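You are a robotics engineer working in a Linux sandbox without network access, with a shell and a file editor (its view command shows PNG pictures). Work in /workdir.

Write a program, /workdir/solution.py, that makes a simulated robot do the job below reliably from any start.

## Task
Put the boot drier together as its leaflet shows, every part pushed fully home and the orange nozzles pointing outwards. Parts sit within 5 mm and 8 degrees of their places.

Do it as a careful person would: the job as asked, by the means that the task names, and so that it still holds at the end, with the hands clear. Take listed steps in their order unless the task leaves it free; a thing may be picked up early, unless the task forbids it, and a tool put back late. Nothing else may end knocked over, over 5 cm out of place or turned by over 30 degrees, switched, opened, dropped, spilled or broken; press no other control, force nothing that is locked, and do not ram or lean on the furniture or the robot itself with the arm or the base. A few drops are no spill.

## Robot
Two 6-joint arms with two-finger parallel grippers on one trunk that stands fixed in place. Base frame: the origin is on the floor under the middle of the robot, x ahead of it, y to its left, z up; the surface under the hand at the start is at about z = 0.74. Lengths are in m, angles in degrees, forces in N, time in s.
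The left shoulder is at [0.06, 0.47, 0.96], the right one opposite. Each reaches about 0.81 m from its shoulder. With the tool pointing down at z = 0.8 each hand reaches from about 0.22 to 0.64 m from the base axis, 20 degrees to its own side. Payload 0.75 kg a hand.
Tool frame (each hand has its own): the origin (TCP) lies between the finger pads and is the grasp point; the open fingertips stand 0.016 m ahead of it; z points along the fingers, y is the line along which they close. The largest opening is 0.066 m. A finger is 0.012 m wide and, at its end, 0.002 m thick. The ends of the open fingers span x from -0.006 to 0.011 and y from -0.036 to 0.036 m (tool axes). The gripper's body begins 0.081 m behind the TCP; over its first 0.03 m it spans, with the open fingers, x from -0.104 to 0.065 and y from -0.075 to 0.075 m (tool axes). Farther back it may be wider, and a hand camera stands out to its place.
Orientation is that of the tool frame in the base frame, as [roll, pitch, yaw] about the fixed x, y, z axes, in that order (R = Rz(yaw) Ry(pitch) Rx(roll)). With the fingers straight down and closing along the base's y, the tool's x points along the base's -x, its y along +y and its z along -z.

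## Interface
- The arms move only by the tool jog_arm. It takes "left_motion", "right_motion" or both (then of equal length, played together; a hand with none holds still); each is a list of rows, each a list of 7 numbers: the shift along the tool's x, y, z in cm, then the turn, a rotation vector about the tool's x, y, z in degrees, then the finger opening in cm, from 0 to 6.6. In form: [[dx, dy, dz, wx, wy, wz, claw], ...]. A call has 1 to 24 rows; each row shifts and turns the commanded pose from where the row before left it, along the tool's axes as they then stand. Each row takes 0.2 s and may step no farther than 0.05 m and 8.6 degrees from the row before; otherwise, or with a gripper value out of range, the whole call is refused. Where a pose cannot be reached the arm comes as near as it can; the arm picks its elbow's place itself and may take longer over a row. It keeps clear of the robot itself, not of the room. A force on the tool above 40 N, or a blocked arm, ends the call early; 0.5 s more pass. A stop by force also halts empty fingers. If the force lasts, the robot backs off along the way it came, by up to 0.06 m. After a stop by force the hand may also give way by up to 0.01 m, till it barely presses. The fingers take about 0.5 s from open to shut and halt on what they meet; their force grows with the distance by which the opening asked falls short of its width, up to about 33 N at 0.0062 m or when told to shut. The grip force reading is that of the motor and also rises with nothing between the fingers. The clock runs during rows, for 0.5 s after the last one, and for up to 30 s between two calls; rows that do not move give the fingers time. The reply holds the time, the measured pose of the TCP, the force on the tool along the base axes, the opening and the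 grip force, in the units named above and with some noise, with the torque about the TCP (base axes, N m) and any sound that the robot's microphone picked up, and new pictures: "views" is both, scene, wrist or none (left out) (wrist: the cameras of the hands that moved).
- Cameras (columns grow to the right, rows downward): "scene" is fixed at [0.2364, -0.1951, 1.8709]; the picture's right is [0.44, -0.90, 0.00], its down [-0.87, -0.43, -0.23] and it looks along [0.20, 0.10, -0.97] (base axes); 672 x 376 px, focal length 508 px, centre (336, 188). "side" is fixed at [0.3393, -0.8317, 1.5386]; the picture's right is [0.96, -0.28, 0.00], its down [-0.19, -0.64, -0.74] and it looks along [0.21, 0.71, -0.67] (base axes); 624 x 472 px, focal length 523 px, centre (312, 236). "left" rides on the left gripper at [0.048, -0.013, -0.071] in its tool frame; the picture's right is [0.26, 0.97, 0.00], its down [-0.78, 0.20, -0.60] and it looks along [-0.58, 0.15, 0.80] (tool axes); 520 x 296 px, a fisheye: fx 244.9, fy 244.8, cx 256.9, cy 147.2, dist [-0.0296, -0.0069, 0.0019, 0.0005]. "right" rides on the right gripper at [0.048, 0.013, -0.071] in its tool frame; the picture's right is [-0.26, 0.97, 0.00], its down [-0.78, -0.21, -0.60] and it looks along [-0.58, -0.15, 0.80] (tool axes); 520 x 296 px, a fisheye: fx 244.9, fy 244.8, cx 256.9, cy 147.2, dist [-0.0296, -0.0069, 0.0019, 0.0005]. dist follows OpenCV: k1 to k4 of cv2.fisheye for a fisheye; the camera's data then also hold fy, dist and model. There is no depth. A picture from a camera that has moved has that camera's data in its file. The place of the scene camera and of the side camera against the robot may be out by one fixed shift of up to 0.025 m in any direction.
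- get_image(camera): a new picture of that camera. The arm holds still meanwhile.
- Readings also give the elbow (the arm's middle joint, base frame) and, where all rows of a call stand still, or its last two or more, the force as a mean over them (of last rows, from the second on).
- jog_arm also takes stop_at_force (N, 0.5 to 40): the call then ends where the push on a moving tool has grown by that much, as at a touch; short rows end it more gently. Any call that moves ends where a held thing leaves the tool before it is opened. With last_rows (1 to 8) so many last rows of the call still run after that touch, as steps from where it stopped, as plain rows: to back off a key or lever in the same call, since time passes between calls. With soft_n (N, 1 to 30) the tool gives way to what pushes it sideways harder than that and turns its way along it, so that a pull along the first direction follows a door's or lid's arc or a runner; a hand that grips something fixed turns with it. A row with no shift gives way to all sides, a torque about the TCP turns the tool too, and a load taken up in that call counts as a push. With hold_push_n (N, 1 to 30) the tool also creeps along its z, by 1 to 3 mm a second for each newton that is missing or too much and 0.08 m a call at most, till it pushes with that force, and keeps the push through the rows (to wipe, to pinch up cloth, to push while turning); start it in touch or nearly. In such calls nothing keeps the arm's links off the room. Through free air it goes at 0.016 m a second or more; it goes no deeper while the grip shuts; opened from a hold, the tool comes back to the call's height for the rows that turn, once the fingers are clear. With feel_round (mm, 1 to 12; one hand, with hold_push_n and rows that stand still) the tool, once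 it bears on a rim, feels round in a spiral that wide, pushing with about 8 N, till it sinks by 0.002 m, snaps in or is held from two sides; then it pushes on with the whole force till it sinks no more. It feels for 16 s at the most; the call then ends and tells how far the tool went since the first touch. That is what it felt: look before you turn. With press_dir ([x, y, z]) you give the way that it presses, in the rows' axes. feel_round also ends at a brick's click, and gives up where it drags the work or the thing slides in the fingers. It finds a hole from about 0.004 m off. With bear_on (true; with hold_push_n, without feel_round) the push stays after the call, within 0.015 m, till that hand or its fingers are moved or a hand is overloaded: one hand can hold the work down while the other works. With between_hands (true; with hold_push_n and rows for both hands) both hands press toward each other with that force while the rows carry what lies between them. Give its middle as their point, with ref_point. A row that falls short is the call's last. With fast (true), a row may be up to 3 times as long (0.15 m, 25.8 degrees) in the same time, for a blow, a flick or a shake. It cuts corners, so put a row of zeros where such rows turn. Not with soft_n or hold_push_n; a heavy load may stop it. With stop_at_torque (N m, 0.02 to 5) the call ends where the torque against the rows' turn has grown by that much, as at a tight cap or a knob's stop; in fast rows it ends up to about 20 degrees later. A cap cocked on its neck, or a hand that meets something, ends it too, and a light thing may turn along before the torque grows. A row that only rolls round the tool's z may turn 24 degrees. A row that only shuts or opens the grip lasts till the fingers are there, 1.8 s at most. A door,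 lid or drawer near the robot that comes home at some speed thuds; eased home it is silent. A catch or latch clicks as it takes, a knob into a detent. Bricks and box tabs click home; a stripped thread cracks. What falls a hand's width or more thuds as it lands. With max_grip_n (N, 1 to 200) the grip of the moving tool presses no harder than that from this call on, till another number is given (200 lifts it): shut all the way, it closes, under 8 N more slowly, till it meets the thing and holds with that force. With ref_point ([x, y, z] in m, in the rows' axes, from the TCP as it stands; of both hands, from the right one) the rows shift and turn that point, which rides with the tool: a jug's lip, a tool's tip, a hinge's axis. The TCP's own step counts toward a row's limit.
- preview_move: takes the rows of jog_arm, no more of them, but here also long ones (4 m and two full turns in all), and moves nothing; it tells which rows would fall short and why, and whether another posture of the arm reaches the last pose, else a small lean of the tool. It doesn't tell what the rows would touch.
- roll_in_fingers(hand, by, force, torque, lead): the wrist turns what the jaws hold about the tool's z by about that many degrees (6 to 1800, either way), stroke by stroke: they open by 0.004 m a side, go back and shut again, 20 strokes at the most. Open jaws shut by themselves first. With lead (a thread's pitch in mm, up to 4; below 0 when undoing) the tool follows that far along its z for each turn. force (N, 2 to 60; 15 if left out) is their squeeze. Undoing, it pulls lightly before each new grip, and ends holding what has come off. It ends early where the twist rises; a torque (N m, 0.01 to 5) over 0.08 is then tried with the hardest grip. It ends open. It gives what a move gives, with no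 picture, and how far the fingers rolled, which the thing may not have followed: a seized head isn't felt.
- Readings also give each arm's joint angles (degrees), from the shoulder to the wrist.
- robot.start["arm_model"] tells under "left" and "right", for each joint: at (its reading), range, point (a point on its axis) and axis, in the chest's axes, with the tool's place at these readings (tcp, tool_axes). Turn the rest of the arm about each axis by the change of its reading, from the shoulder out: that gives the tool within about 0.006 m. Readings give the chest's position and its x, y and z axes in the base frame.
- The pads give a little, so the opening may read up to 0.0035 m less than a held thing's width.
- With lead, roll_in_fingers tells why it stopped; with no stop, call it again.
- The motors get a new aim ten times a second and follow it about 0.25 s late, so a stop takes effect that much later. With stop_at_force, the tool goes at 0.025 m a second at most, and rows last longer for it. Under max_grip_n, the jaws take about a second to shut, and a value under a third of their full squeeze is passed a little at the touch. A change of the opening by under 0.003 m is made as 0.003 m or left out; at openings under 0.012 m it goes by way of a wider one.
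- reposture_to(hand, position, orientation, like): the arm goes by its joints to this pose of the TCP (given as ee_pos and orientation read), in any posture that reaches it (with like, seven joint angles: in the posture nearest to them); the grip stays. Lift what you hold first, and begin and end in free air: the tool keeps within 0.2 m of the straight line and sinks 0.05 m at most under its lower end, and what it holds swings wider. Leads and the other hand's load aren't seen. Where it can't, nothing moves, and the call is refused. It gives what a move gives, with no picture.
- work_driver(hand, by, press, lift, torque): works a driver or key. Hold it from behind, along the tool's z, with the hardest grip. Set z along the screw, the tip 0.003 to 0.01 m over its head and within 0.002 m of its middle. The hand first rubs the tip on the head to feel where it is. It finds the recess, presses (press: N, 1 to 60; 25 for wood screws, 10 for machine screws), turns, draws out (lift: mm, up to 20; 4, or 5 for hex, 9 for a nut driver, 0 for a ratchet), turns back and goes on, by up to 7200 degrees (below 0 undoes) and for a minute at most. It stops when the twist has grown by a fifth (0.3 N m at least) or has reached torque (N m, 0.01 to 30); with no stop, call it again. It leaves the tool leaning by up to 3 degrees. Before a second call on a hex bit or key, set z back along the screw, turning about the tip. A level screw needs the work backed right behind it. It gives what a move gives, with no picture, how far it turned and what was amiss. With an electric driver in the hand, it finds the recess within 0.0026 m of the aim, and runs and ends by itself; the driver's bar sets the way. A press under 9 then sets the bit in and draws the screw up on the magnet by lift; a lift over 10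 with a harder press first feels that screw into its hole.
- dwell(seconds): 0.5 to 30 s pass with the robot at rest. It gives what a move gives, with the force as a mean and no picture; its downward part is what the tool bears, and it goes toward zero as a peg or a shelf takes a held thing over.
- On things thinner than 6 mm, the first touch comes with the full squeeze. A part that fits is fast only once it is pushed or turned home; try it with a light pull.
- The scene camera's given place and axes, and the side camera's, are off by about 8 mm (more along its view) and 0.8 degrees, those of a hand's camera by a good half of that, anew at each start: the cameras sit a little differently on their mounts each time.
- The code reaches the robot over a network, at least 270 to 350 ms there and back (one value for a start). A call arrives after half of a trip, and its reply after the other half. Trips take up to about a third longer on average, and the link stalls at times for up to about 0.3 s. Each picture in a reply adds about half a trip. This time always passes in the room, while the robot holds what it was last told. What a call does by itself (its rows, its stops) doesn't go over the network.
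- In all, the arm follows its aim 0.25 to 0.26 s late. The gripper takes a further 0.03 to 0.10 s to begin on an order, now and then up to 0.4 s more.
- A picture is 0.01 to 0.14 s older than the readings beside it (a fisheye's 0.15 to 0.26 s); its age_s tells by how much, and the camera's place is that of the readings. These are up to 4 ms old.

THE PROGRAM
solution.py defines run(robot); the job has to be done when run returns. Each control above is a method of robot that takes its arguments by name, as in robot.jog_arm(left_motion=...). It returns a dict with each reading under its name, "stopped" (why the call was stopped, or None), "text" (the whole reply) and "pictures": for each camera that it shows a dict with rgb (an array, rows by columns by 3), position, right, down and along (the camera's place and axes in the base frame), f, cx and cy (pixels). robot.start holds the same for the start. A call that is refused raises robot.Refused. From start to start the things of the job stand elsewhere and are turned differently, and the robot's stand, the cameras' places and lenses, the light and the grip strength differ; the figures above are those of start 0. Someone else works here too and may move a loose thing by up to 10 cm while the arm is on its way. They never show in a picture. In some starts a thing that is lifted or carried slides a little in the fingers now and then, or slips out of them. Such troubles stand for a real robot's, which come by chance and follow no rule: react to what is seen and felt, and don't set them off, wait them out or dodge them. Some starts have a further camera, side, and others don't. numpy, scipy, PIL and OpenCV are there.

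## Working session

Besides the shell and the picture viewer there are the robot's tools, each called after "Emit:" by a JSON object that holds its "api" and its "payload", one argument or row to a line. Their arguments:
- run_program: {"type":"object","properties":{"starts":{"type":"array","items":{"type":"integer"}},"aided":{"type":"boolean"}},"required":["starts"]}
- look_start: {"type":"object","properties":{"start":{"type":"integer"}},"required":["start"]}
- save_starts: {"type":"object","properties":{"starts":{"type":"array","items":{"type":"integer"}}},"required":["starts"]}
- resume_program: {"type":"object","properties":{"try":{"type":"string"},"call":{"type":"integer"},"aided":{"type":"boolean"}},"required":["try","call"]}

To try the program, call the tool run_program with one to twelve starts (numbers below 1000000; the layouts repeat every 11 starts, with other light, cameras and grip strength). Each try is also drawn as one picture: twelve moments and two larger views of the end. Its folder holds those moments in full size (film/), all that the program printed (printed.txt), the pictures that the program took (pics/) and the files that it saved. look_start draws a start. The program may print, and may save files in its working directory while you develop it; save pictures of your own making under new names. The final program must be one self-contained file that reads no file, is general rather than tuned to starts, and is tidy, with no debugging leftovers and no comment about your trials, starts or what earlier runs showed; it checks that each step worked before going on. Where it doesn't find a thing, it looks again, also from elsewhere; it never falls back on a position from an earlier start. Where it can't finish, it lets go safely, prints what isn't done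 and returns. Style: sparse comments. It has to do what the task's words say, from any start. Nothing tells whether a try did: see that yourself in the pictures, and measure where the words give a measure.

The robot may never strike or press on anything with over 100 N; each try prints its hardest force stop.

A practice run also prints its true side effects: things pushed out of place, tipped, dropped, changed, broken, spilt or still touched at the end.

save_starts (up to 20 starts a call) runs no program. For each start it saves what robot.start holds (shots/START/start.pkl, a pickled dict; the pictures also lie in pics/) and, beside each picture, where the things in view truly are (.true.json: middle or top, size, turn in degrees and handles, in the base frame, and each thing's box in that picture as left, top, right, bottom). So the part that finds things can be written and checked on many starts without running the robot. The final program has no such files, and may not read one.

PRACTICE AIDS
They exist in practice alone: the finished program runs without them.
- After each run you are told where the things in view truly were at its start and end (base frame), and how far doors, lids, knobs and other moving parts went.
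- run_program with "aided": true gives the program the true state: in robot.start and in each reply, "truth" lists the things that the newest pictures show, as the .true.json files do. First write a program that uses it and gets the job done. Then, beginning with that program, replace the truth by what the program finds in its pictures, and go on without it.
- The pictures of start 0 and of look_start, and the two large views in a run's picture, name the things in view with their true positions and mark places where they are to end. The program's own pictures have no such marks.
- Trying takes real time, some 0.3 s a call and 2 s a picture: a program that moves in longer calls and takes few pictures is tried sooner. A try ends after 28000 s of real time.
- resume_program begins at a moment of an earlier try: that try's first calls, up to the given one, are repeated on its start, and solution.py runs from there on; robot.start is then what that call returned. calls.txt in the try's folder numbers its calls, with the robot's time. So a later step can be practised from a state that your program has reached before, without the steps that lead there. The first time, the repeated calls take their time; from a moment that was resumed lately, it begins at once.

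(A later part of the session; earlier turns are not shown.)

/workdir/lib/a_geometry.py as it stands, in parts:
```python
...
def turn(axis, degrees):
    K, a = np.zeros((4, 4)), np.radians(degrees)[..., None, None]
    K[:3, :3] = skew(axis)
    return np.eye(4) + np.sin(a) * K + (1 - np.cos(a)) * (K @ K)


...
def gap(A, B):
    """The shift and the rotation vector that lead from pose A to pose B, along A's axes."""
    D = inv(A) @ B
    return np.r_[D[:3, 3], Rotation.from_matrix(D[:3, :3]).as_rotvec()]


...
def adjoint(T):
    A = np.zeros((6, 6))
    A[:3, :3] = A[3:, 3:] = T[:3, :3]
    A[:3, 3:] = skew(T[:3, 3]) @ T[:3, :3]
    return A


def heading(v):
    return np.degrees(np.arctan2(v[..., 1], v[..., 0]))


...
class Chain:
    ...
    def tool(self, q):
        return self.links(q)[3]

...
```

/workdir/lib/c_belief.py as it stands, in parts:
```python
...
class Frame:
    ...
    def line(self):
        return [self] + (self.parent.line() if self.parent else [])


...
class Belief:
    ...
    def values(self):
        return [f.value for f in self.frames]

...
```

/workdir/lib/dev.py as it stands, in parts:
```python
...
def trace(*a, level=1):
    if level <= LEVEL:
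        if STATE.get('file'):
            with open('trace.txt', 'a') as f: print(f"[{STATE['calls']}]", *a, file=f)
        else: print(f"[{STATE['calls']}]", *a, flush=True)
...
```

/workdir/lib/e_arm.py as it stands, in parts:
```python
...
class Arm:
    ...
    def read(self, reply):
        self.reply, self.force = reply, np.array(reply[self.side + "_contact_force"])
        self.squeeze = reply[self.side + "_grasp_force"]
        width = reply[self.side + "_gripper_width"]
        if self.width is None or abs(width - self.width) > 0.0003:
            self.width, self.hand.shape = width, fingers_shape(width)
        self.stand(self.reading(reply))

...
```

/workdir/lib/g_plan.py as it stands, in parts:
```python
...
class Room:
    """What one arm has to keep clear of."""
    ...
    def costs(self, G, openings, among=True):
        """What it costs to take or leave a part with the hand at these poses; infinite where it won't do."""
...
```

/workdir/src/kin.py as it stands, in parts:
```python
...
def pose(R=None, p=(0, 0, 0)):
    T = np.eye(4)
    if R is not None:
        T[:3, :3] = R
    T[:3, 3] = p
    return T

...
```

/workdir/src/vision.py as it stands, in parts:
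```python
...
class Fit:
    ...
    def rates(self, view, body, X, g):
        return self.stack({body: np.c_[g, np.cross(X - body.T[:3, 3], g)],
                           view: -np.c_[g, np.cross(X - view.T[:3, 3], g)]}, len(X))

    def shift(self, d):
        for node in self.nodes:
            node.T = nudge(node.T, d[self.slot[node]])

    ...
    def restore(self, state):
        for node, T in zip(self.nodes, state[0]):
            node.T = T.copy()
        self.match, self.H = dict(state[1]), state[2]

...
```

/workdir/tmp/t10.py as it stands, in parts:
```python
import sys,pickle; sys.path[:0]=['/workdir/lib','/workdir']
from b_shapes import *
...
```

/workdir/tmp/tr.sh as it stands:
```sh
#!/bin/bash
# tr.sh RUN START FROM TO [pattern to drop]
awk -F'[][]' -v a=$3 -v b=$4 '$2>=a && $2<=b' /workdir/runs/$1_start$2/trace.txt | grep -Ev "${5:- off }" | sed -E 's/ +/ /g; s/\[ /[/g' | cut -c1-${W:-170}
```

View /workdir/tmp/a.png

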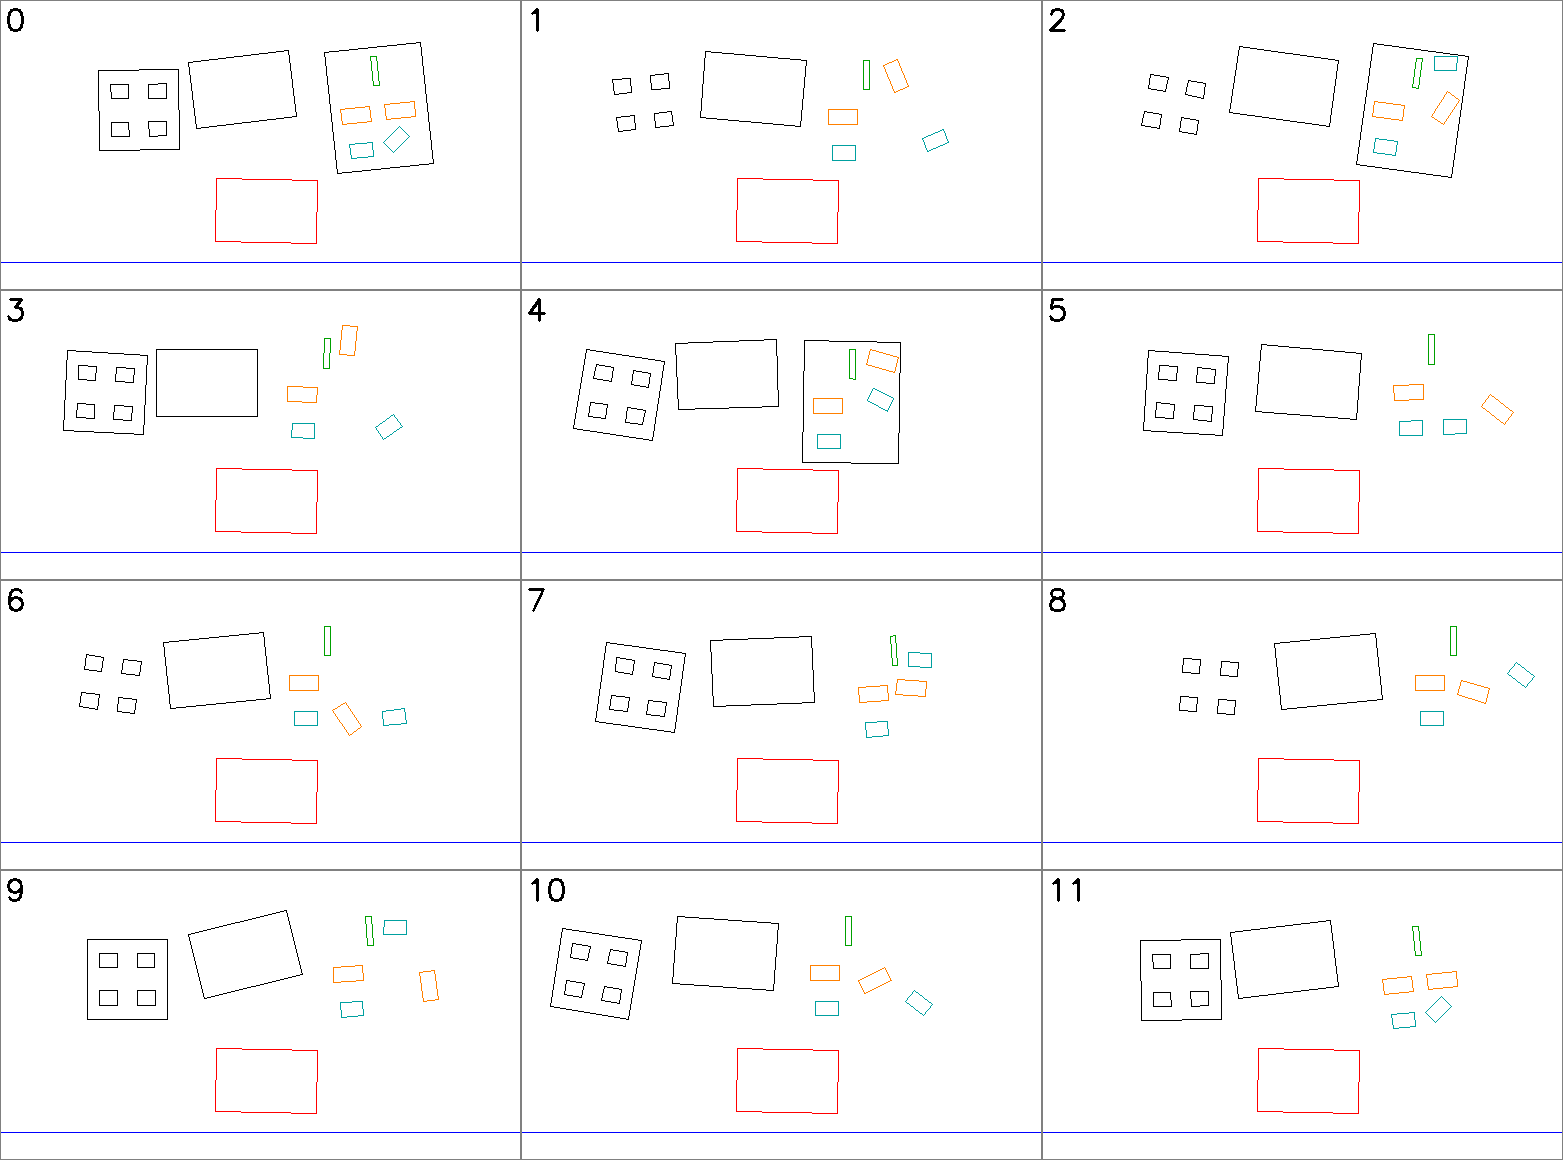

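View /workdir/runs/024_start37/film.png

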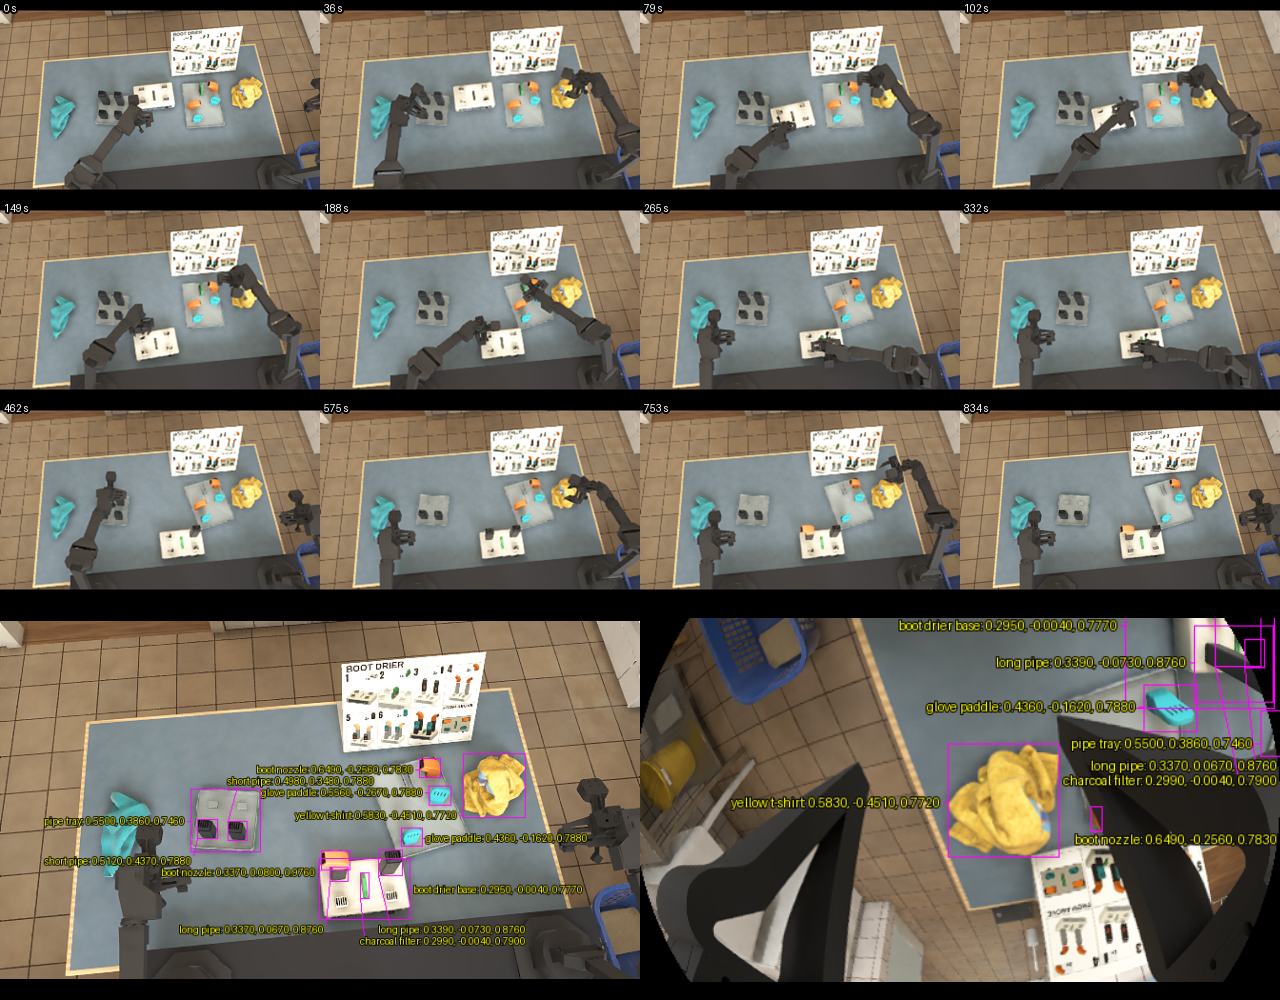

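```bash
cd /workdir && cat > tmp/t40.py <<'E'
import sys; sys.path[:0]=['/workdir/lib']
import pickle, glob, re, dev
from h_job import *
for d in sys.argv[1:]:
    log=pickle.load(open(f'runs/{d}/loads.pkl','rb'))
    job=dev.restore(f'runs/{d}/ck/0.pkl',None)
    calls={int(m.group(1))-1:m.group(2) for m in re.finditer(r'\[(\d+)\] hauled (\[.*?\] crept \[.*?\])',open(f'runs/{d}/trace.txt').read())}
    for n,side,aim,q,f,t,st in log:
        if n in calls:
            a=job.arms[side]; A,B=a.chain.tool(aim),a.chain.tool(q)
            print(n,side,(aim-q).round(1),((A-B)[:3,3]*1000).round(),f,st and st[:20],re.sub(' +',' ',calls[n]))
E
python tmp/t40.py 024_start37 024_start36; tmp/tr.sh 024 36 76 135 'off|probe|track|facing|refit|grasp miss|gripped'
```

```text
29 left [ 1.9 -1.5  0.9  0.3  0.5 -0.5] [-13. -12.   8.] [15.4 -6.3 -0.3] None [ 12. -16. 0. -3. 5. -56.] crept [ -5. 0. 1. -1. -10. 20.]
31 left [ 3.  -1.5  1.1  0.3  0.3 -0.1] [-18. -18.   6.] [15.1 -1.3  0.3] None [ 17. -24. 0. -6. 5. -90.] crept [ -6. 0. 0. -9. -14. 41.]
33 left [ 3.2 -1.1  0.6  1.   0.3 -0.9] [-19. -18.   5.] [13.7 -1.3 -0.3] None [ 18. -28. 0. -7. 7. -135.] crept [ -8. 0. -0. -19. -18. 75.]
35 left [ 3.4 -1.4 -1.2  0.3 -1.9 -0.9] [ -8. -35.  18.] [-0.8 11.4  2.4] None [ 14. -26. 0. -9. 6. -137.] crept [ -8. 0. -1. -33. -21. 73.]
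49 left [ 2.2 -1.7  0.6  1.3  1.   0.8] [-20. -15.  12.] [16.  -9.1 -0.2] None [ 9. -14. 0. 6. -5. 5.] crept [ -4. 0. 0. 1. 7. -11.]
51 left [ 3.1 -1.5  0.3  1.7  0.7  0.6] [-26. -20.  11.] [13.9 -5.  -0.8] None [ 14. -21. 0. 5. -5. 21.] crept [ -8. 0. -1. 12. 4. -33.]
53 left [ 3.5 -1.5  0.3  2.   0.4  0.7] [-29. -20.   9.] [13.8 -3.1 -0.6] None [ 14. -25. 0. 7. -4. 48.] crept [-13. 1. -3. 21. -3. -62.]
67 left [ 2.9 -1.6  0.5  0.7  1.1 -0.8] [-16. -16.  11.] [15.9 -1.4 -3.2] None [ 8. -17. 0. 3. 8. -67.] crept [ 3. -0. 3. -17. 8. 14.]
69 left [ 3.  -1.9  0.7  1.2  0.3 -0.9] [-16. -17.  11.] [13.1  1.8 -5.7] None [ 4. -18. 0. 6. 8. -124.] crept [ 6. -1. 4. -49. 25. 71.]
71 left [ 2.  -2.1 -0.9  1.4 -0.3 -0.5] [ -2. -21.  17.] [ 1.7  6.5 -9.6] None [ -4. -18. 0. 5. 7. -91.] crept [ 6. -0. 4. -15. -2. 60.]
85 left [ 3.7 -0.2 -1.5  1.6 -0.3  0.3] [-12. -29.   9.] [-3.8 18.7  7.2] None [ 15. -15. 0. -3. -3. -28.] crept [-2. 1. 2. -0. 2. -8.]
87 left [ 4.4 -0.6 -1.3  2.1 -0.3  0.3] [-23. -33.  13.] [ 1.  17.1  0.8] None [ 16. -18. 0. -1. -3. -32.] crept [-5. 1. 3. 0. 2. -4.]
89 left [ 4.1 -0.8 -1.7  2.1 -0.  -0. ] [-25. -33.  17.] [-1.4 16.3  1.3] None [ 15. -15. 0. 1. 0. -35.] crept [-8. 1. 4. -1. -8. -4.]
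32 left [ 2.1 -1.6  0.5  1.1  0.6  0.6] [-16. -15.  11.] [13.8 -6.9  0.1] None [ 9. -18. -0. -1. -2. 57.] crept [ -5. 0. -1. 43. 3. -50.]
34 left [ 3.3 -1.6  0.6  1.2  0.   0.4] [-25. -23.  10.] [13.6 -4.3  0.5] None [ 17. -28. -0. 2. -3. 109.] crept [ -7. 1. -3. 97. 0. -106.]
36 left [ 4.6 -1.3  0.3  1.2 -0.3  0.2] [-34. -30.   8.] [12.7  2.1  0.9] None [ 19. -36. -0. 3. -4. 154.] crept [ -11. 2. -5. 129. -3. -157.]
54 left [ 2.6 -1.7  0.4  0.5  0.9 -0.6] [-14. -20.  13.] [17.  -2.9 -0.4] None [ 13. -17. -0. 4. 10. -76.] crept [ 5. -0. 3. -12. 6. 24.]
56 left [ 3.6 -1.6  0.3  1.   0.5 -0.9] [-17. -26.  12.] [13.3  2.8 -0.3] None [ 12. -28. -0. 1. 8. -158.] crept [ 9. -0. 3. -16. 23. 88.]
71 left [ 2.3 -1.9  0.3  1.1  0.9  0.6] [-18. -16.  15.] [15.4 -8.5  0.3] None [ 10. -13. 0. -3. -4. -7.] crept [ -2. 1. 1. -2. -3. -16.]
73 left [ 3.1 -1.7  0.2  1.2  0.6  0.7] [-23. -20.  14.] [13.2 -3.9  0.2] None [ 13. -14. -0. -1. -3. 10.] crept [ -5. 1. 0. 8. -12. -37.]
75 left [ 3.3 -2.   0.9  1.7 -0.1  0.4] [-27. -18.  12.] [12.1 -2.6  0.2] None [ 9. -13. -0. 3. -2. 35.] crept [ -8. 1. -0. 17. -15. -60.]
77 left [ 1.8 -2.1 -0.6  1.2 -0.8  0.7] [ -9. -20.  21.] [ 4.6  4.2 -0.6] None [ -2. -10. -0. 2. -1. 59.] crept [ -8. 1. -1. -17. -4. -64.]
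139 right [-1.3 -1.4 -0.2 -1.   1.2 -0. ] [13. -5. 13.] [ 5.5 19.4 -0.5] None [ 8. 7. -0. -3. -2. -13.] crept [-5. 0. 1. 2. -7. -0.]
141 right [-1.8 -1.4 -0.1 -1.1  0.7  0.2] [17. -6. 12.] [ 4.  16.7 -0.5] None [ 12. 11. -0. -4. -2. -27.] crept [ -8. 0. -0. 4. -11. 2.]
143 right [-2.1 -1.3 -0.3 -1.3  0.7  0.4] [18. -6. 10.] [ 3.6 16.1  0.2] None [ 15. 13. -0. -4. -1. -36.] crept [-10. 0. -1. 5. -13. 5.]
156 right [-2.1 -1.6 -0.5 -1.1  0.6 -0.4] [19. -7. 15.] [ 4.9 14.8  0.3] None [ 8. 10. 0. 5. -0. -4.] crept [ -2. 0. 1. 2. -4. -11.]
158 right [-2.8 -1.6 -0.5 -1.2  0.2 -0.4] [ 24. -11.  14.] [ 1.4 13.6 -0.3] None [ 11. 14. 0. 3. -2. -26.] crept [-4. 0. 0. -2. -9. -1.]
160 right [-3.3 -1.7 -1.2 -1.4 -1.  -0.3] [34. -8. 20.] [-3.6  8.9  0.4] None [ 11. 13. -0. 3. -2. -29.] crept [-4. 0. 0. -8. -8. -2.]
177 left [-1.1 -0.5 -1.6 -1.  -1.  -0.3] [ 15. -11.  12.] [-8.8 13.8  2.6] None [ 1. 5. 0. -2. 4. 4.] crept [ 1. 0. 1. 12. -3. -2.]
[76] hauled [9. -13. -0. 3. -2. 35.] crept [-8. 1. -0. 17. -15. -60.] [12.1 -2.6 0.2] 0.0361 19.0
[78] hauled [-2. -10. -0. 2. -1. 59.] crept [-8. 1. -1. -17. -4. -64.] [4.6 4.2 -0.6] 0.0361 17.3
[82] base left [-0.161 0.007 -0. -0.002 0. -0.06 ]
[82] haul left [-0.073 -0.04 0.076] [0.342 0. -0.94 ] [0. 1. 0.] 3
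[90] forget base [0.308 0.146 0.74 ]
[92] base left [-0.213 -0.006 0. 0. 0. -0.087]
[92] haul left [-0.073 -0.04 0.076] [0.342 0. -0.94 ] [0. -1. 0.] 3
[105] >> jog_arm stopped in row 7 (left hand): the force on the tool passed its limit at 44 N (the readings are from after the stop); the commanded pose is now the measur
[106] hauled [40. -0. -0. -9. 2. -16.] crept [4. -1. 4. -22. -16. -12.] [1.1 -4.6 -0.3] 0.0271 18.3
[110] base left [-0.199 -0.002 0. 0.005 -0.005 -0.048]
[110] haul left [-0.071 -0.04 0.076] [0.174 0. -0.985] [0. 1. 0.] 3
[121] >> jog_arm stopped in row 8 (left hand): the force on the tool passed its limit at 40 N (the readings are from after the stop); the commanded pose is now the measur
[122] hauled [31. -5. -0. -1. -1. -38.] crept [-6. 0. 5. 17. 30. -2.] [1.3 -4.5 -0.1] 0.0271 14.8
[126] base left [-0.18 0.003 0. 0.001 -0.002 -0.001]
[126] haul right [0.073 -0.04 0.076] [-0.342 0. -0.94 ] [0. 1. 0.] 3
```

View /workdir/runs/024_start36/film.png

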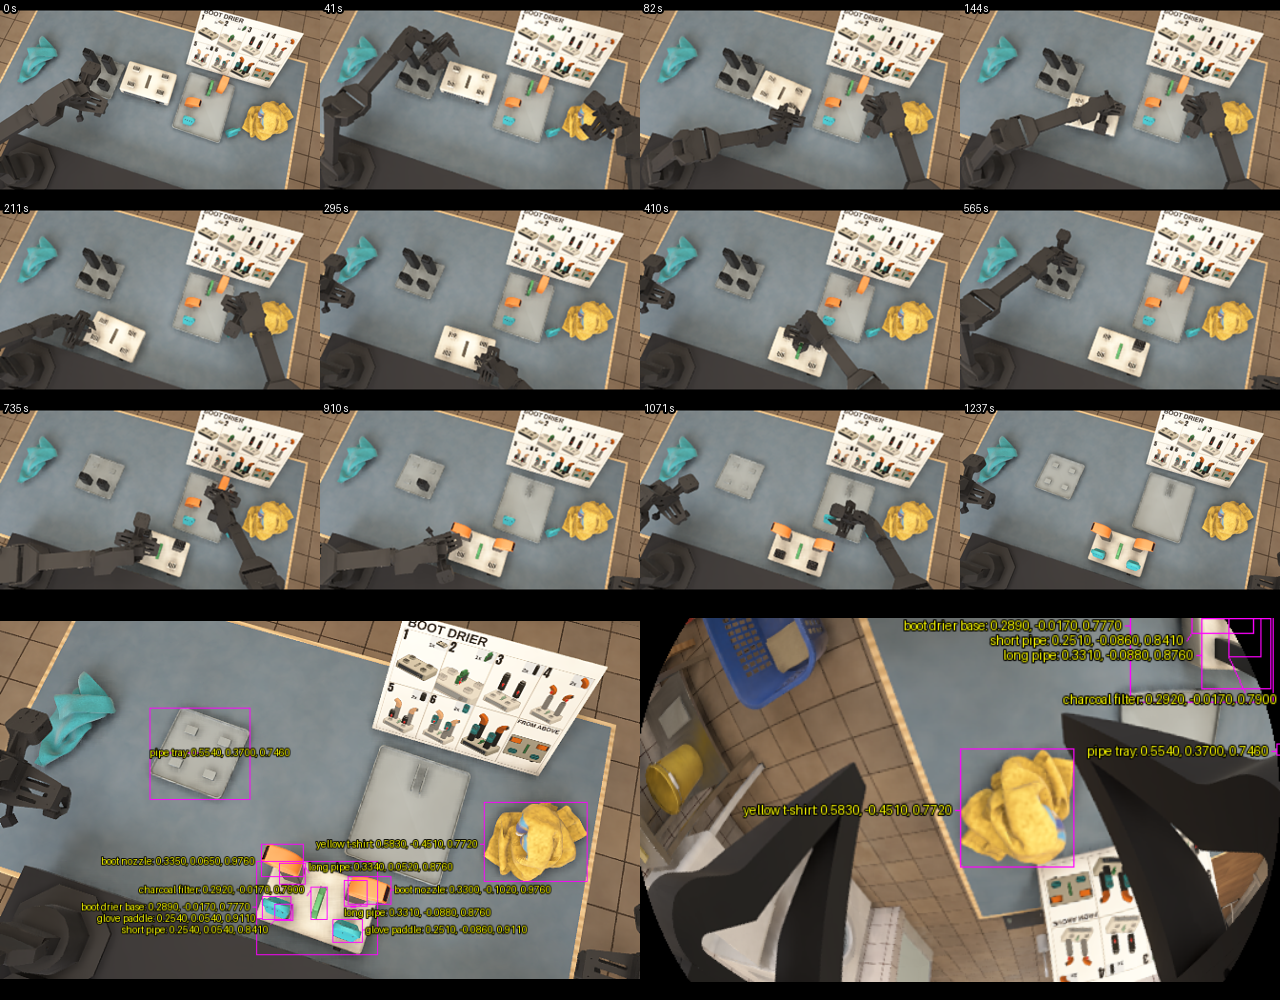

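```bash
cd /workdir && cat lib/a_geometry.py | sed -n 60,127p; cat > tmp/t41.py <<'E'
import sys; sys.path[:0]=['/workdir/lib']
import pickle, glob, re, dev
from h_job import *
d,a0,a1=sys.argv[1],int(sys.argv[2]),int(sys.argv[3])
log=pickle.load(open(f'runs/{d}/loads.pkl','rb'))
job=dev.restore(f'runs/{d}/ck/0.pkl',None)
for n,side,aim,q,f,t,st in log:
    if a0<=n<=a1:
        a=job.arms[side]; B=a.chain.tool(q)
        J=np.array([np.r_[(a.chain.tool(q+0.01*e)-B)[:3,3], B[:3,:3]@gap(B,a.chain.tool(q+0.01*e))[3:]] for e in np.eye(6)]).T/np.radians(0.01)
        print(n,side,q.round(),(aim-q).round(1),'tau',(-np.r_[f,t]@J).round(1),f,t)
E
python tmp/t41.py 024_start37 26 40;  python tmp/t41.py 024_start37 82 96; grep -h ">>" runs/024_start36/trace.txt; sed -n 104,107p runs/024_start36/calls.txt | cut -c1-400
```

```text
    A[:3, :3] = A[3:, 3:] = T[:3, :3]
    A[:3, 3:] = skew(T[:3, 3]) @ T[:3, :3]
    return A


def heading(v):
    return np.degrees(np.arctan2(v[..., 1], v[..., 0]))


def lean(T):
    return np.degrees(np.arccos(np.clip(T[..., 2, 2], -1, 1)))


def spread(mm, degrees):
    return np.diag(np.r_[np.ones(3) * mm / 1000, np.radians(np.ones(3) * degrees)] ** 2)


def world_spread(T, mm, degrees):
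    """A spread that is given along the world's axes, along those of T."""
    A = adjoint(pose(T[:3, :3].T))
    return A @ spread(mm, degrees) @ A.T


def between(A, B, step):
    d = gap(A, B)
    n = int(np.ceil(max(np.linalg.norm(d[:3]) / step, np.linalg.norm(d[3:]) * 0.3 / step, 1)))
    return np.array([A @ small(d * k / n) for k in range(1, n + 1)])


class Chain:
    """Kinematics of an arm with a spherical wrist, from its shoulder."""
    USED = [0, 1, 3, 4, 5, 6]

    def __init__(self, start, side):
        model = start["arm_model"][side]
        chest = pose(np.array(start["chest axes"]).T, start["chest position"])
        at = apply(chest, np.array([*model["point"], model["tcp"]]))
        self.shoulder, self.limits = at[1], np.array(model["range"])[self.USED]
        self.upper, self.fore, self.hand = (np.linalg.norm(at[a] - at[b]) for a, b in ((1, 3), (3, 5), (5, 7)))
        self.axis = Z * np.sign(model["axis"][0][2])
        self.bend = np.degrees(np.arccos((at[3] - at[1])[2] / self.upper)) - model["at"][1]

    def links(self, q):
        """Poses of the upper arm, the forearm, the wrist and the tool."""
        q = np.moveaxis(q, -1, 0)
        upper = turn(self.axis, q[0]) @ turn(Y, q[1] + self.bend)
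        fore = upper @ shift(Z * self.upper) @ turn(Y, q[2] - self.bend)
        wrist = fore @ shift(Z * self.fore) @ turn(self.axis, q[3]) @ turn(Y, q[4])
        return upper, fore, wrist, wrist @ turn(self.axis, q[5]) @ shift(Z * self.hand)

    def tool(self, q):
        return self.links(q)[3]

    def rates(self, q):
        """The tool's motion along its own axes for a degree of each joint."""
        D = inv(self.tool(q)) @ self.tool(q + np.eye(6) * 1e-3)
        return np.vstack([D[:, :3, 3].T, D[:, 2, 1], D[:, 0, 2], D[:, 1, 0]]) / 1e-3

    def solve(self, T):
        """Joint angles for tool poses, and the reach that is left."""
        w = T[..., :3, 3] - T[..., :3, 2] * self.hand
        d, a, b = np.linalg.norm(w, axis=-1), self.upper, self.fore
        acos = lambda c: np.degrees(np.arccos(np.clip(c, -1, 1)))
        lift = acos(w[..., 2] / d) - acos((d * d + a * a - b * b) / (2 * a * d)) - self.bend
        elbow = acos((d * d - a * a - b * b) / (2 * a * b)) + self.bend
        M, s = turn(Y, -lift - elbow) @ turn(Z, -heading(w)) @ T, self.axis[2]
        roll = heading(M[..., 2, :2] * [-1, 1])
        return np.stack([s * heading(w), lift, elbow, s * heading(M[..., :2, 2]), acos(M[..., 2, 2]), s * roll], -1), a + b - d
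27 left [  34.   41.   77.  -19.   45. -139.] [-0.4 -0.5 -0.8 -0.3 -0.4  0.1] tau [-0.  -0.5 -2.8 -0.3 -1.9 -0. ] [-8.9  4.9  1.8] [0.09 0.03 0.06]
29 left [  37.   35.   90.  -22.   40. -132.] [ 1.9 -1.5  0.9  0.3  0.5 -0.5] tau [ 1.6  2.5  6.   0.7  3.  -0.3] [15.4 -6.3 -0.3] [-0.21 -0.24  0.25]
31 left [  40.   29.  101.  -25.   36. -126.] [ 3.  -1.5  1.1  0.3  0.3 -0.1] tau [ 4.   2.1  5.   1.2  1.7 -0.4] [15.1 -1.3  0.3] [-0.02 -0.23  0.37]
33 left [  45.   23.  111.  -29.   33. -117.] [ 3.2 -1.1  0.6  1.   0.3 -0.9] tau [ 3.7  1.6  4.3  0.9  1.2 -0.4] [13.7 -1.3 -0.3] [-0.1  -0.17  0.44]
35 left [  45.   23.  111.  -28.   33. -117.] [ 3.4 -1.4 -1.2  0.3 -1.9 -0.9] tau [ 4.7 -0.6 -3.2  0.3 -3.  -0.6] [-0.8 11.4  2.4] [ 0.78 -0.15  1.  ]
37 left [  45.   23.  111.  -28.   32. -116.] [-0.3 -0.8 -0.5  0.   0.  -0.3] tau [-0.1  0.6 -0.7 -0.1 -0.5  0. ] [-2.8  2.   2.5] [-0.04  0.02 -0.02]
39 left [  47.   15.  112.  -24.   40. -119.] [ 0.5 -1.6  0.3 -0.5 -0.1  0.6] tau [-0.2 -0.6  1.7  0.1  1.2 -0. ] [ 4.8 -4.7 -3. ] [-0.06 -0.07  0.02]
82 left [ 36.  16. 124.  27.  30. -79.] [ 0.2 -0.4 -0.6  0.6 -0.4 -0.7] tau [-0.2  0.1 -1.8  0.2 -1.   0. ] [-4.4  3.6  2.8] [ 0.08  0.09 -0.03]
83 left [ 36.  16. 124.  28.  31. -80.] [ 0.1 -0.4 -0.7 -0.1  0.2 -0.1] tau [ 0.1  0.3 -1.1  0.2 -0.6 -0. ] [-2.9  2.9  2.1] [ 0.03 -0.08  0.04]
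85 left [ 39.  20. 117.  24.  32. -72.] [ 3.7 -0.2 -1.5  1.6 -0.3  0.3] tau [ 4.3  1.  -4.   2.  -1.2  0.2] [-3.8 18.7  7.2] [ 0.55 -0.72  0.05]
87 left [ 45.  25. 108.  21.  34. -64.] [ 4.4 -0.6 -1.3  2.1 -0.3  0.3] tau [ 5.3 -1.1 -4.   2.  -1.   0.2] [ 1.  17.1  0.8] [ 0.23 -0.56  0.  ]
89 left [ 51.  30.  97.  18.  37. -57.] [ 4.1 -0.8 -1.7  2.1 -0.  -0. ] tau [ 4.1 -1.  -4.4  1.9 -1.7  0.2] [-1.4 16.3  1.3] [ 0.22 -0.71  0.01]
91 left [ 53.  31.  97.  19.  37. -57.] [-1.1 -1.  -0.3 -0.5  0.1 -0.3] tau [-1.5 -0.6 -1.1 -0.4 -0.5 -0.1] [-4.3  0.7 -0.7] [-0.26 -0.08  0.09]
93 left [ 50.  23.  99.  17.  43. -56.] [-0.3 -1.9 -0.2 -0.2  0.1  0.4] tau [-0.1 -0.5  2.  -0.1  1.5  0.1] [ 4.7 -6.7 -2.9] [-0.04 -0.06 -0.04]
95 right [ 34.  36.  77. -31.  49.  22.] [ 0.2 -0.5 -0.5 -0.1  0.2  0.1] tau [0.3 1.2 1.3 0.3 0.4 0. ] [2.6 0.7 2. ] [-0.05  0.12 -0.02]
96 right [ 38.  36.  83. -42.  37.  75.] [ 0.3 -0.7  0.2 -0.8 -0.1  1.1] tau [0.1 1.3 1.  0.2 0.1 0. ] [1.2 0.5 2.2] [-0.06  0.11 -0.05]
[105]    >> jog_arm stopped in row 7 (left hand): the force on the tool passed its limit at 44 N (the readings are from after the stop); the commanded pose is now the measured one []
[121]    >> jog_arm stopped in row 8 (left hand): the force on the tool passed its limit at 40 N (the readings are from after the stop); the commanded pose is now the measured one []
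104 219.1 s jog_arm
105 221.3 s jog_arm
106 221.7 s get_image
107 223.3 s jog_arm
```

```bash
cd /workdir && cat > tmp/t42.py <<'E'
import sys; sys.path[:0]=['/workdir/lib']
import pickle, glob, re, dev
from h_job import *
rows=[]
for d in glob.glob('runs/024_*'):
    log=pickle.load(open(f'{d}/loads.pkl','rb'))
    job=dev.restore(f'{d}/ck/0.pkl',None)
    txt=open(f'{d}/trace.txt').read()
    hauls={int(m)-1 for m in re.findall(r'\[(\d+)\] hauled',txt)}; sinks={int(m) for m in re.findall(r'\[(\d+)\] +sink',txt)}
    for n,side,aim,q,f,t,st in log:
        a=job.arms[side]; B=a.chain.tool(q)
        J=adjoint(pose(B[:3,:3]))@a.chain.rates(q)/np.radians(1)
        rows.append(np.r_[aim-q,-np.r_[f,t]@J,(n in hauls)+2*(n in sinks)])
R=np.array(rows); ims=[]
for j in range(6):
    im=np.full((400,500,3),255,np.uint8); sx,sy=50,200/(1.1*np.abs(R[:,6+j]).max())
    for k in range(-5,6): cv2.line(im,(250+sx*k,0),(250+sx*k,400),(220,220,220))
    cv2.line(im,(0,200),(500,200),(200,200,200))
    for r in R: cv2.circle(im,(int(250+sx*r[j]),int(200-sy*r[6+j])),1+int(r[12]==1),[(0,0,0),(0,0,255),(255,0,0)][int(r[12])],-1)
    cv2.putText(im,f"j{j+1} top={200/sy:.1f}Nm",(5,25),0,0.7,(0,0,0),2); ims.append(im)
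    for c in (0,1,2):
        k=R[:,12]==c; print(j,c,np.polyfit(R[k,j],R[k,6+j],1).round(2),np.corrcoef(R[k,j],R[k,6+j])[0,1].round(2),end=' | ')
    print()
cv2.imwrite('tmp/a.png',np.vstack([np.hstack(ims[:3]),np.hstack(ims[3:])]))
E
python tmp/t42.py
```

```text
0 0 [0.41 0.01] 0.21 | 0 1 [1.09 0.17] 0.97 | 0 2 [0.84 0.06] 0.33 | 
1 0 [0.56 0.34] 0.37 | 1 1 [-0.98 -0.28] -0.27 | 1 2 [3.21 4.37] 0.89 | 
2 0 [1.34 0.65] 0.49 | 2 1 [3.97 2.57] 0.88 | 2 2 [2.4  2.77] 0.71 | 
3 0 [ 0.08 -0.02] 0.14 | 3 1 [0.91 0.35] 0.88 | 3 2 [0.92 0.1 ] 0.87 | 
4 0 [ 0.16 -0.06] 0.05 | 4 1 [2.35 0.84] 0.83 | 4 2 [1.33 0.32] 0.6 | 
5 0 [0.09 0.  ] 0.51 | 5 1 [0.5  0.03] 0.84 | 5 2 [0.14 0.  ] 0.46 | 
```

View /workdir/tmp/a.png

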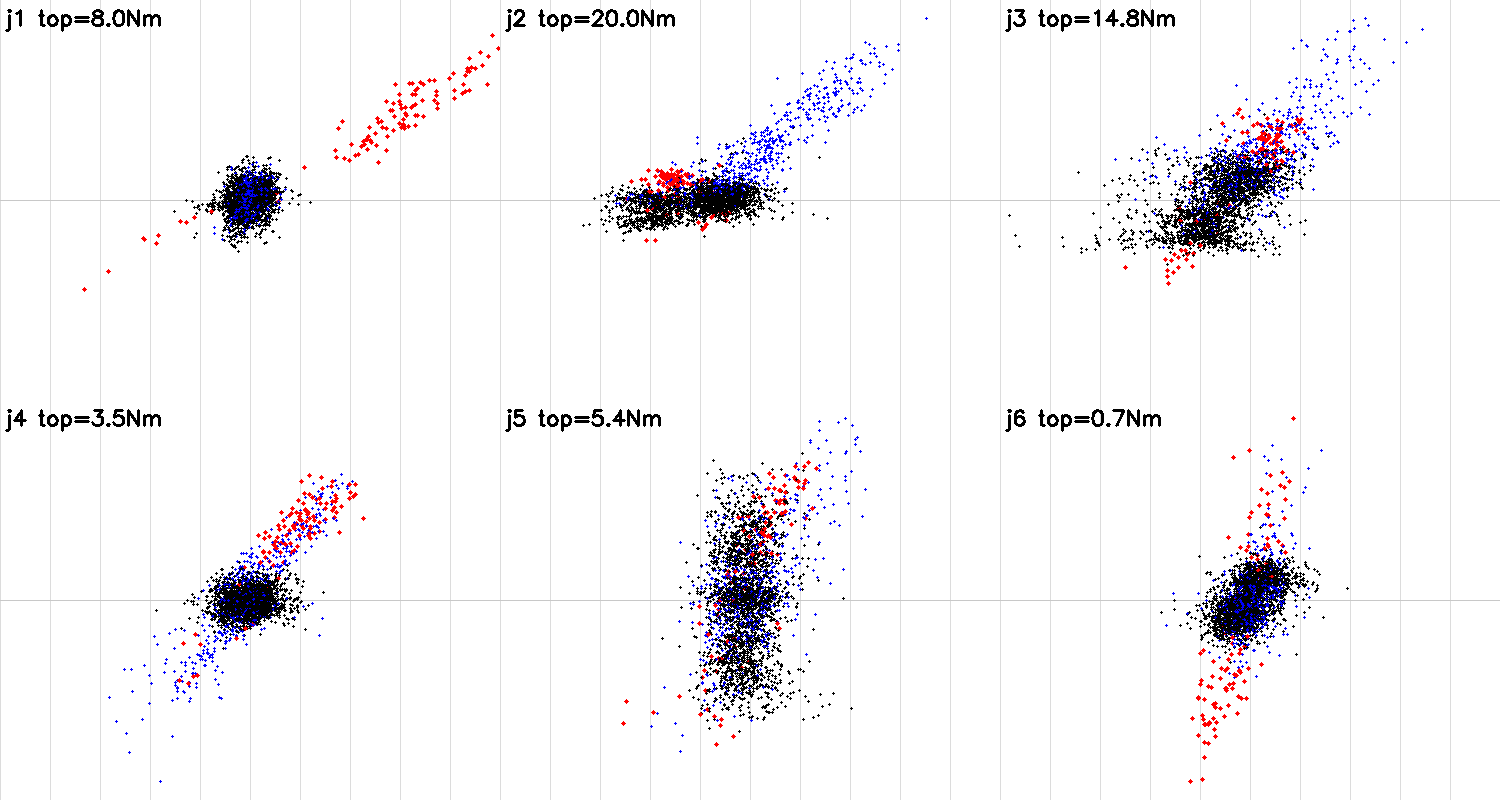

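```bash
cd /workdir && for r in 020 021 024; do python tmp/ev.py $r | grep -oE "^[0-9]+_start[0-9]+|[0-9]+:forget [a-z ]+\[[^]]*\]" | tr '\n' ' ' | sed -E 's/ +/ /g; s/ (0[0-9]+_start)/\n\1/g' | cut -c1-420; echo; done
cat > tmp/t43.py <<'E'
import sys; sys.path[:0]=['/workdir/lib']
import dev,time
from h_job import *
job=dev.restore('runs/024_start37/ck/351.pkl',None); w=job.world
print([(p.kind.name,p.T[:2,3].round(3),int(heading(p.T[:,0]))) for p in w.parts if not p.seated])
keep=list(w.parts); cloth=w.cloth.copy()
noz=[p for p in w.of(NOZZLE) if not p.seated][0]
for name,parts in (('all',keep),('alone',[noz])):
    w.parts=parts
    c=np.array([Room(w,a,[noz],alone=True).costs(noz.T@NOZZLE.grasps,NOZZLE.openings) for a in w.arms.values()]); print(name,np.isfinite(c).sum(),c.min())
w.parts=[]; w.cloth*=0; w.rims[:]=RIM
for kind in KINDS[1:]:
    print(kind.name,len(kind.grasps))
    for x in (0.68,0.66,0.64,0.62,0.58,0.54):
        s=''
        for y in np.arange(0,-0.51,-0.1):
            ok=''
            for yaw in range(0,180 if kind.twofold else 360,15 if kind.twofold else 30):
                T=shift((x,y,TABLE+0.003))@turn(Z,yaw)
                c=min(Room(w,a,alone=True).costs(T@kind.grasps,kind.openings).min() for a in w.arms.values())
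                ok+='.' if np.isfinite(c) else 'X'
            s+=ok+' '
        print('  ',x,s)
E
OMP_NUM_THREADS=1 python tmp/t43.py
```

```text
021_start22
021_start25 58:forget base [0.436 0.136 0.74 ]
021_start26
021_start27 90:forget base [ 0.43 -0.001 0.74 ] 236:forget long pipe [0.324 0.059 0.812] 246:forget filter [ 0.291 -0.006 0.76 ] 254:forget filter [ 0.285 -0.001 0.765] 309:forget filter [ 0.296 -0.003 0.763] 345:forget filter [ 0.297 -0.007 0.772] 389:forget filter [ 0.297 -0.006 0.771] 433:forget filter [ 0.297 -0.007 0.772] 477:forget filter [ 0.296 -0.007 0.772] 521:forget filter [ 0.296 -0.007 0.772] 565:forget 

024_start35
024_start36 90:forget base [0.308 0.146 0.74 ]
024_start37 94:forget paddle [ 0.442 -0.124 0.742] 97:forget paddle [ 0.544 -0.241 0.742] 194:forget nozzle [ 0.531 -0.101 0.742]
024_start38 121:forget base [ 0.315 -0.021 0.739] 293:forget nozzle [ 0.5 -0.396 0.855]
024_start39
024_start40
024_start44
024_start46 

[('base', array([ 0.305, -0.005]), -89), ('nozzle', array([ 0.655, -0.274]), 86), ('short pipe', array([0.507, 0.347]), 80), ('short pipe', array([0.521, 0.437]), 80), ('paddle', array([ 0.442, -0.165]), 98), ('paddle', array([ 0.562, -0.271]), 72)]
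all 0 inf
alone 0 inf
long pipe 472
   0.68 XXXXXXXXXXXX .....X.....X ............ ............ ............ ............ 
   0.66 XX...XXX...X ............ ............ ............ ............ ............ 
   0.64 X.....X..... ............ ............ ............ ............ ............ 
   0.62 X.....X..... ............ ............ ............ ............ ............ 
   0.58 ............ ............ ............ ............ ............ ............ 
   0.54 ............ ............ ............ ............ ............ ............ 
short pipe 648
   0.68 XXXXXXXXXXXX X.X.XXX.X.XX ............ ............ ............ ............ 
   0.66 XXXXXXXXXXXX .....X.....X ............ ............ ............ ............ 
   0.64 XXXXXXXXXXXX .....X.....X ............ ............ ............ ............ 
   0.62 XX...XXX...X ............ ............ ............ ............ ............ 
   0.58 X.....X..... ............ ............ ............ ............ ............ 
   0.54 ............ ............ ............ ............ ............ ............ 
nozzle 282
   0.68 XXXXXXXXXXXX XXXXXXXXXXXX ...XXX...XXX ...XX....XX. ...XX....XX. ...X.....X.. 
   0.66 XXXXXXXXXXXX X..XXXX..XXX ...XXX...XXX ...XX....XX. ...X.....X.. ...X.....X.. 
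   0.64 XXXXXXXXXXXX ...XXX...XXX ...XX....XX. ....X.....X. ............ ............ 
   0.62 XXXX..XXXX.. ...XXX...XXX ....X.....X. ............ ............ ............ 
   0.58 X..X..X..X.. ....XX....XX ............ ............ ............ ............ 
   0.54 ............ ....X.....X. ............ ............ ............ ............ 
paddle 302
   0.68 XXXXXXXXXXXX X.X.XXX...XX ............ ............ ............ ............ 
   0.66 XXXXXXXXXXXX .....X.....X ............ ............ ............ ............ 
   0.64 XXX..XXXX..X .....X...... ............ ............ ............ ............ 
   0.62 XX....XX.... ............ ............ ............ ............ ............ 
   0.58 X.....X..... ............ ............ ............ ............ ............ 
   0.54 ............ ............ ............ ............ ............ ............ 
filter 290
   0.68 XXXXXXXXXXXX X...XXX.X.XX ............ ............ ............ ............ 
   0.66 XXXXXXXXXXXX .....X.....X ............ ............ ............ ............ 
   0.64 XXXXXXXXX..X ...........X ............ ............ ............ ............ 
   0.62 XX...XXX.... ............ ............ ............ ............ ............ 
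   0.58 X.....X..... ............ ............ ............ ............ ............ 
   0.54 ............ ............ ............ ............ ............ ............ Traceback (most recent call last):
  File "/workdir/tmp/ev.py", line 14, in <module>
    elif k=='SEATED': out.append('ok'+re.search(r' (\d) \[',r).group(1)+' z'+re.search(r'\[(.*?)\]',r).group(1).split()[2])
                                      ^^^^^^^^^^^^^^^^^^^^^^^^^^^^^^
AttributeError: 'NoneType' object has no attribute 'group'
```

```bash
cd /workdir && mkdir -p old/v3 && cp lib/*.py old/v3/ && sed -n 1,58p lib/a_geometry.py && cat lib/c_belief.py
```

```text
from itertools import product

import cv2
import numpy as np
from scipy.sparse.csgraph import dijkstra
from scipy.spatial import ConvexHull, cKDTree
from scipy.spatial.transform import Rotation

# ---------------------------------------------------------------- geometry

X, Y, Z = np.eye(3)


def unit(v):
    return v / np.maximum(np.linalg.norm(v, axis=-1, keepdims=True), 1e-12)


def skew(v):
    return np.array([[0, -v[2], v[1]], [v[2], 0, -v[0]], [-v[1], v[0], 0]])


def shift(p):
    T = np.zeros(np.shape(p)[:-1] + (4, 4)) + np.eye(4)
    T[..., :3, 3] = p
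    return T


def turn(axis, degrees):
    K, a = np.zeros((4, 4)), np.radians(degrees)[..., None, None]
    K[:3, :3] = skew(axis)
    return np.eye(4) + np.sin(a) * K + (1 - np.cos(a)) * (K @ K)


def pose(R, p=(0, 0, 0)):
    T = shift(p)
    T[:3, :3] = R
    return T


def small(d):
    return pose(cv2.Rodrigues(np.array(d[3:], float))[0], d[:3])


def gap(A, B):
    """The shift and the rotation vector that lead from pose A to pose B, along A's axes."""
    D = inv(A) @ B
    return np.r_[D[:3, 3], Rotation.from_matrix(D[:3, :3]).as_rotvec()]


def inv(T):
    return np.linalg.inv(T)


def apply(T, P):
    return P @ T[:3, :3].T + T[:3, 3] if T.ndim == 2 else P @ T[:, :3, :3].swapaxes(1, 2) + T[:, None, :3, 3]


def adjoint(T):
from b_shapes import *

# ---------------------------------------------------------------- belief: one Kalman filter over all poses


class Frame:
    """An uncertain pose in the frame of its parent (None: the world)."""
    hidden_below = -1.0

    def __init__(self, parent, value, shape=None):
        self.parent, self.value, self.shape = parent, value, shape

    def local(self):
        return self.value

    def nudged(self, value, d):
        return value @ small(d)

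    def rates(self):
        return np.eye(6)

    def line(self):
        return [self] + (self.parent.line() if self.parent else [])


class Joints(Frame):
    """The tool's pose by the joint readings, which are off by uncertain offsets."""

    def __init__(self, parent, chain):
        super().__init__(parent, np.zeros(6))
        self.chain, self.q = chain, np.zeros(6)

    def local(self):
        return self.chain.tool(self.q + self.value)

    def nudged(self, value, d):
        return value + d

    def rates(self):
        return self.chain.rates(self.q + self.value)


class Belief:
    def __init__(self):
        self.frames, self.P = [], np.zeros((0, 0))

    def slot(self, frame):
        k = self.frames.index(frame)
        return slice(6 * k, 6 * k + 6)

    def add(self, frame, cov):
        self.frames.append(frame)
        self.P = np.pad(self.P, (0, 6))
        self.loosen(frame, cov)
        self.refresh()
        return frame

    def drop(self, frame):
        self.P = np.delete(np.delete(self.P, self.slot(frame), 0), self.slot(frame), 1)
        self.frames.remove(frame)

    def refresh(self):
        for f in sorted(self.frames, key=lambda f: len(f.line())):
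            f.T = f.parent.T @ f.local() if f.parent else f.local()

    def loosen(self, frame, cov, keep=1.0):
        s = self.slot(frame)
        self.P[s] *= keep
        self.P[:, s] *= keep
        self.P[s, s] += cov

    def rates(self, a, b):
        """How b's pose in a's frame changes with the errors, along b's axes."""
        G, ours, theirs = np.zeros((6, len(self.P))), b.line(), a.line() if a else []
        for f in set(ours) ^ set(theirs):
            G[:, self.slot(f)] = adjoint(inv(b.T) @ f.T) @ f.rates() * (1 if f in ours else -1)
        return G

    def doubt(self, a, b):
        G = self.rates(a, b)
        return G @ self.P @ G.T

    def values(self):
        return [f.value for f in self.frames]

    def correct(self, values, d):
        for f, value, step in zip(self.frames, values, d.reshape(-1, 6)):
            f.value = f.nudged(value, step)
        self.refresh()

    def turn_round(self, frame):
        signs = np.ones(len(self.P))
        signs[self.slot(frame)] = [-1, -1, 1] * 2
        self.P, frame.value = self.P * np.outer(signs, signs), frame.value @ turn(Z, 180)
        self.refresh()

    def hang(self, frame, parent):
        """From now on the frame moves with this parent."""
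        A = np.eye(len(self.P))
        A[self.slot(frame)] = self.rates(parent, frame)
        self.P = A @ self.P @ A.T
        frame.parent, frame.value = parent, inv(parent.T) @ frame.T if parent else frame.T

    def assume(self, a, b, T, cov):
        """Takes in that b, as seen from a, stands where the world pose T now is."""
        G = self.rates(a, b)
        gain = np.linalg.solve(G @ self.P @ G.T + cov, G @ self.P).T
        self.P = self.P - gain @ G @ self.P
        self.P = (self.P + self.P.T) / 2
        self.correct(self.values(), gain @ gap(b.T, T))
```

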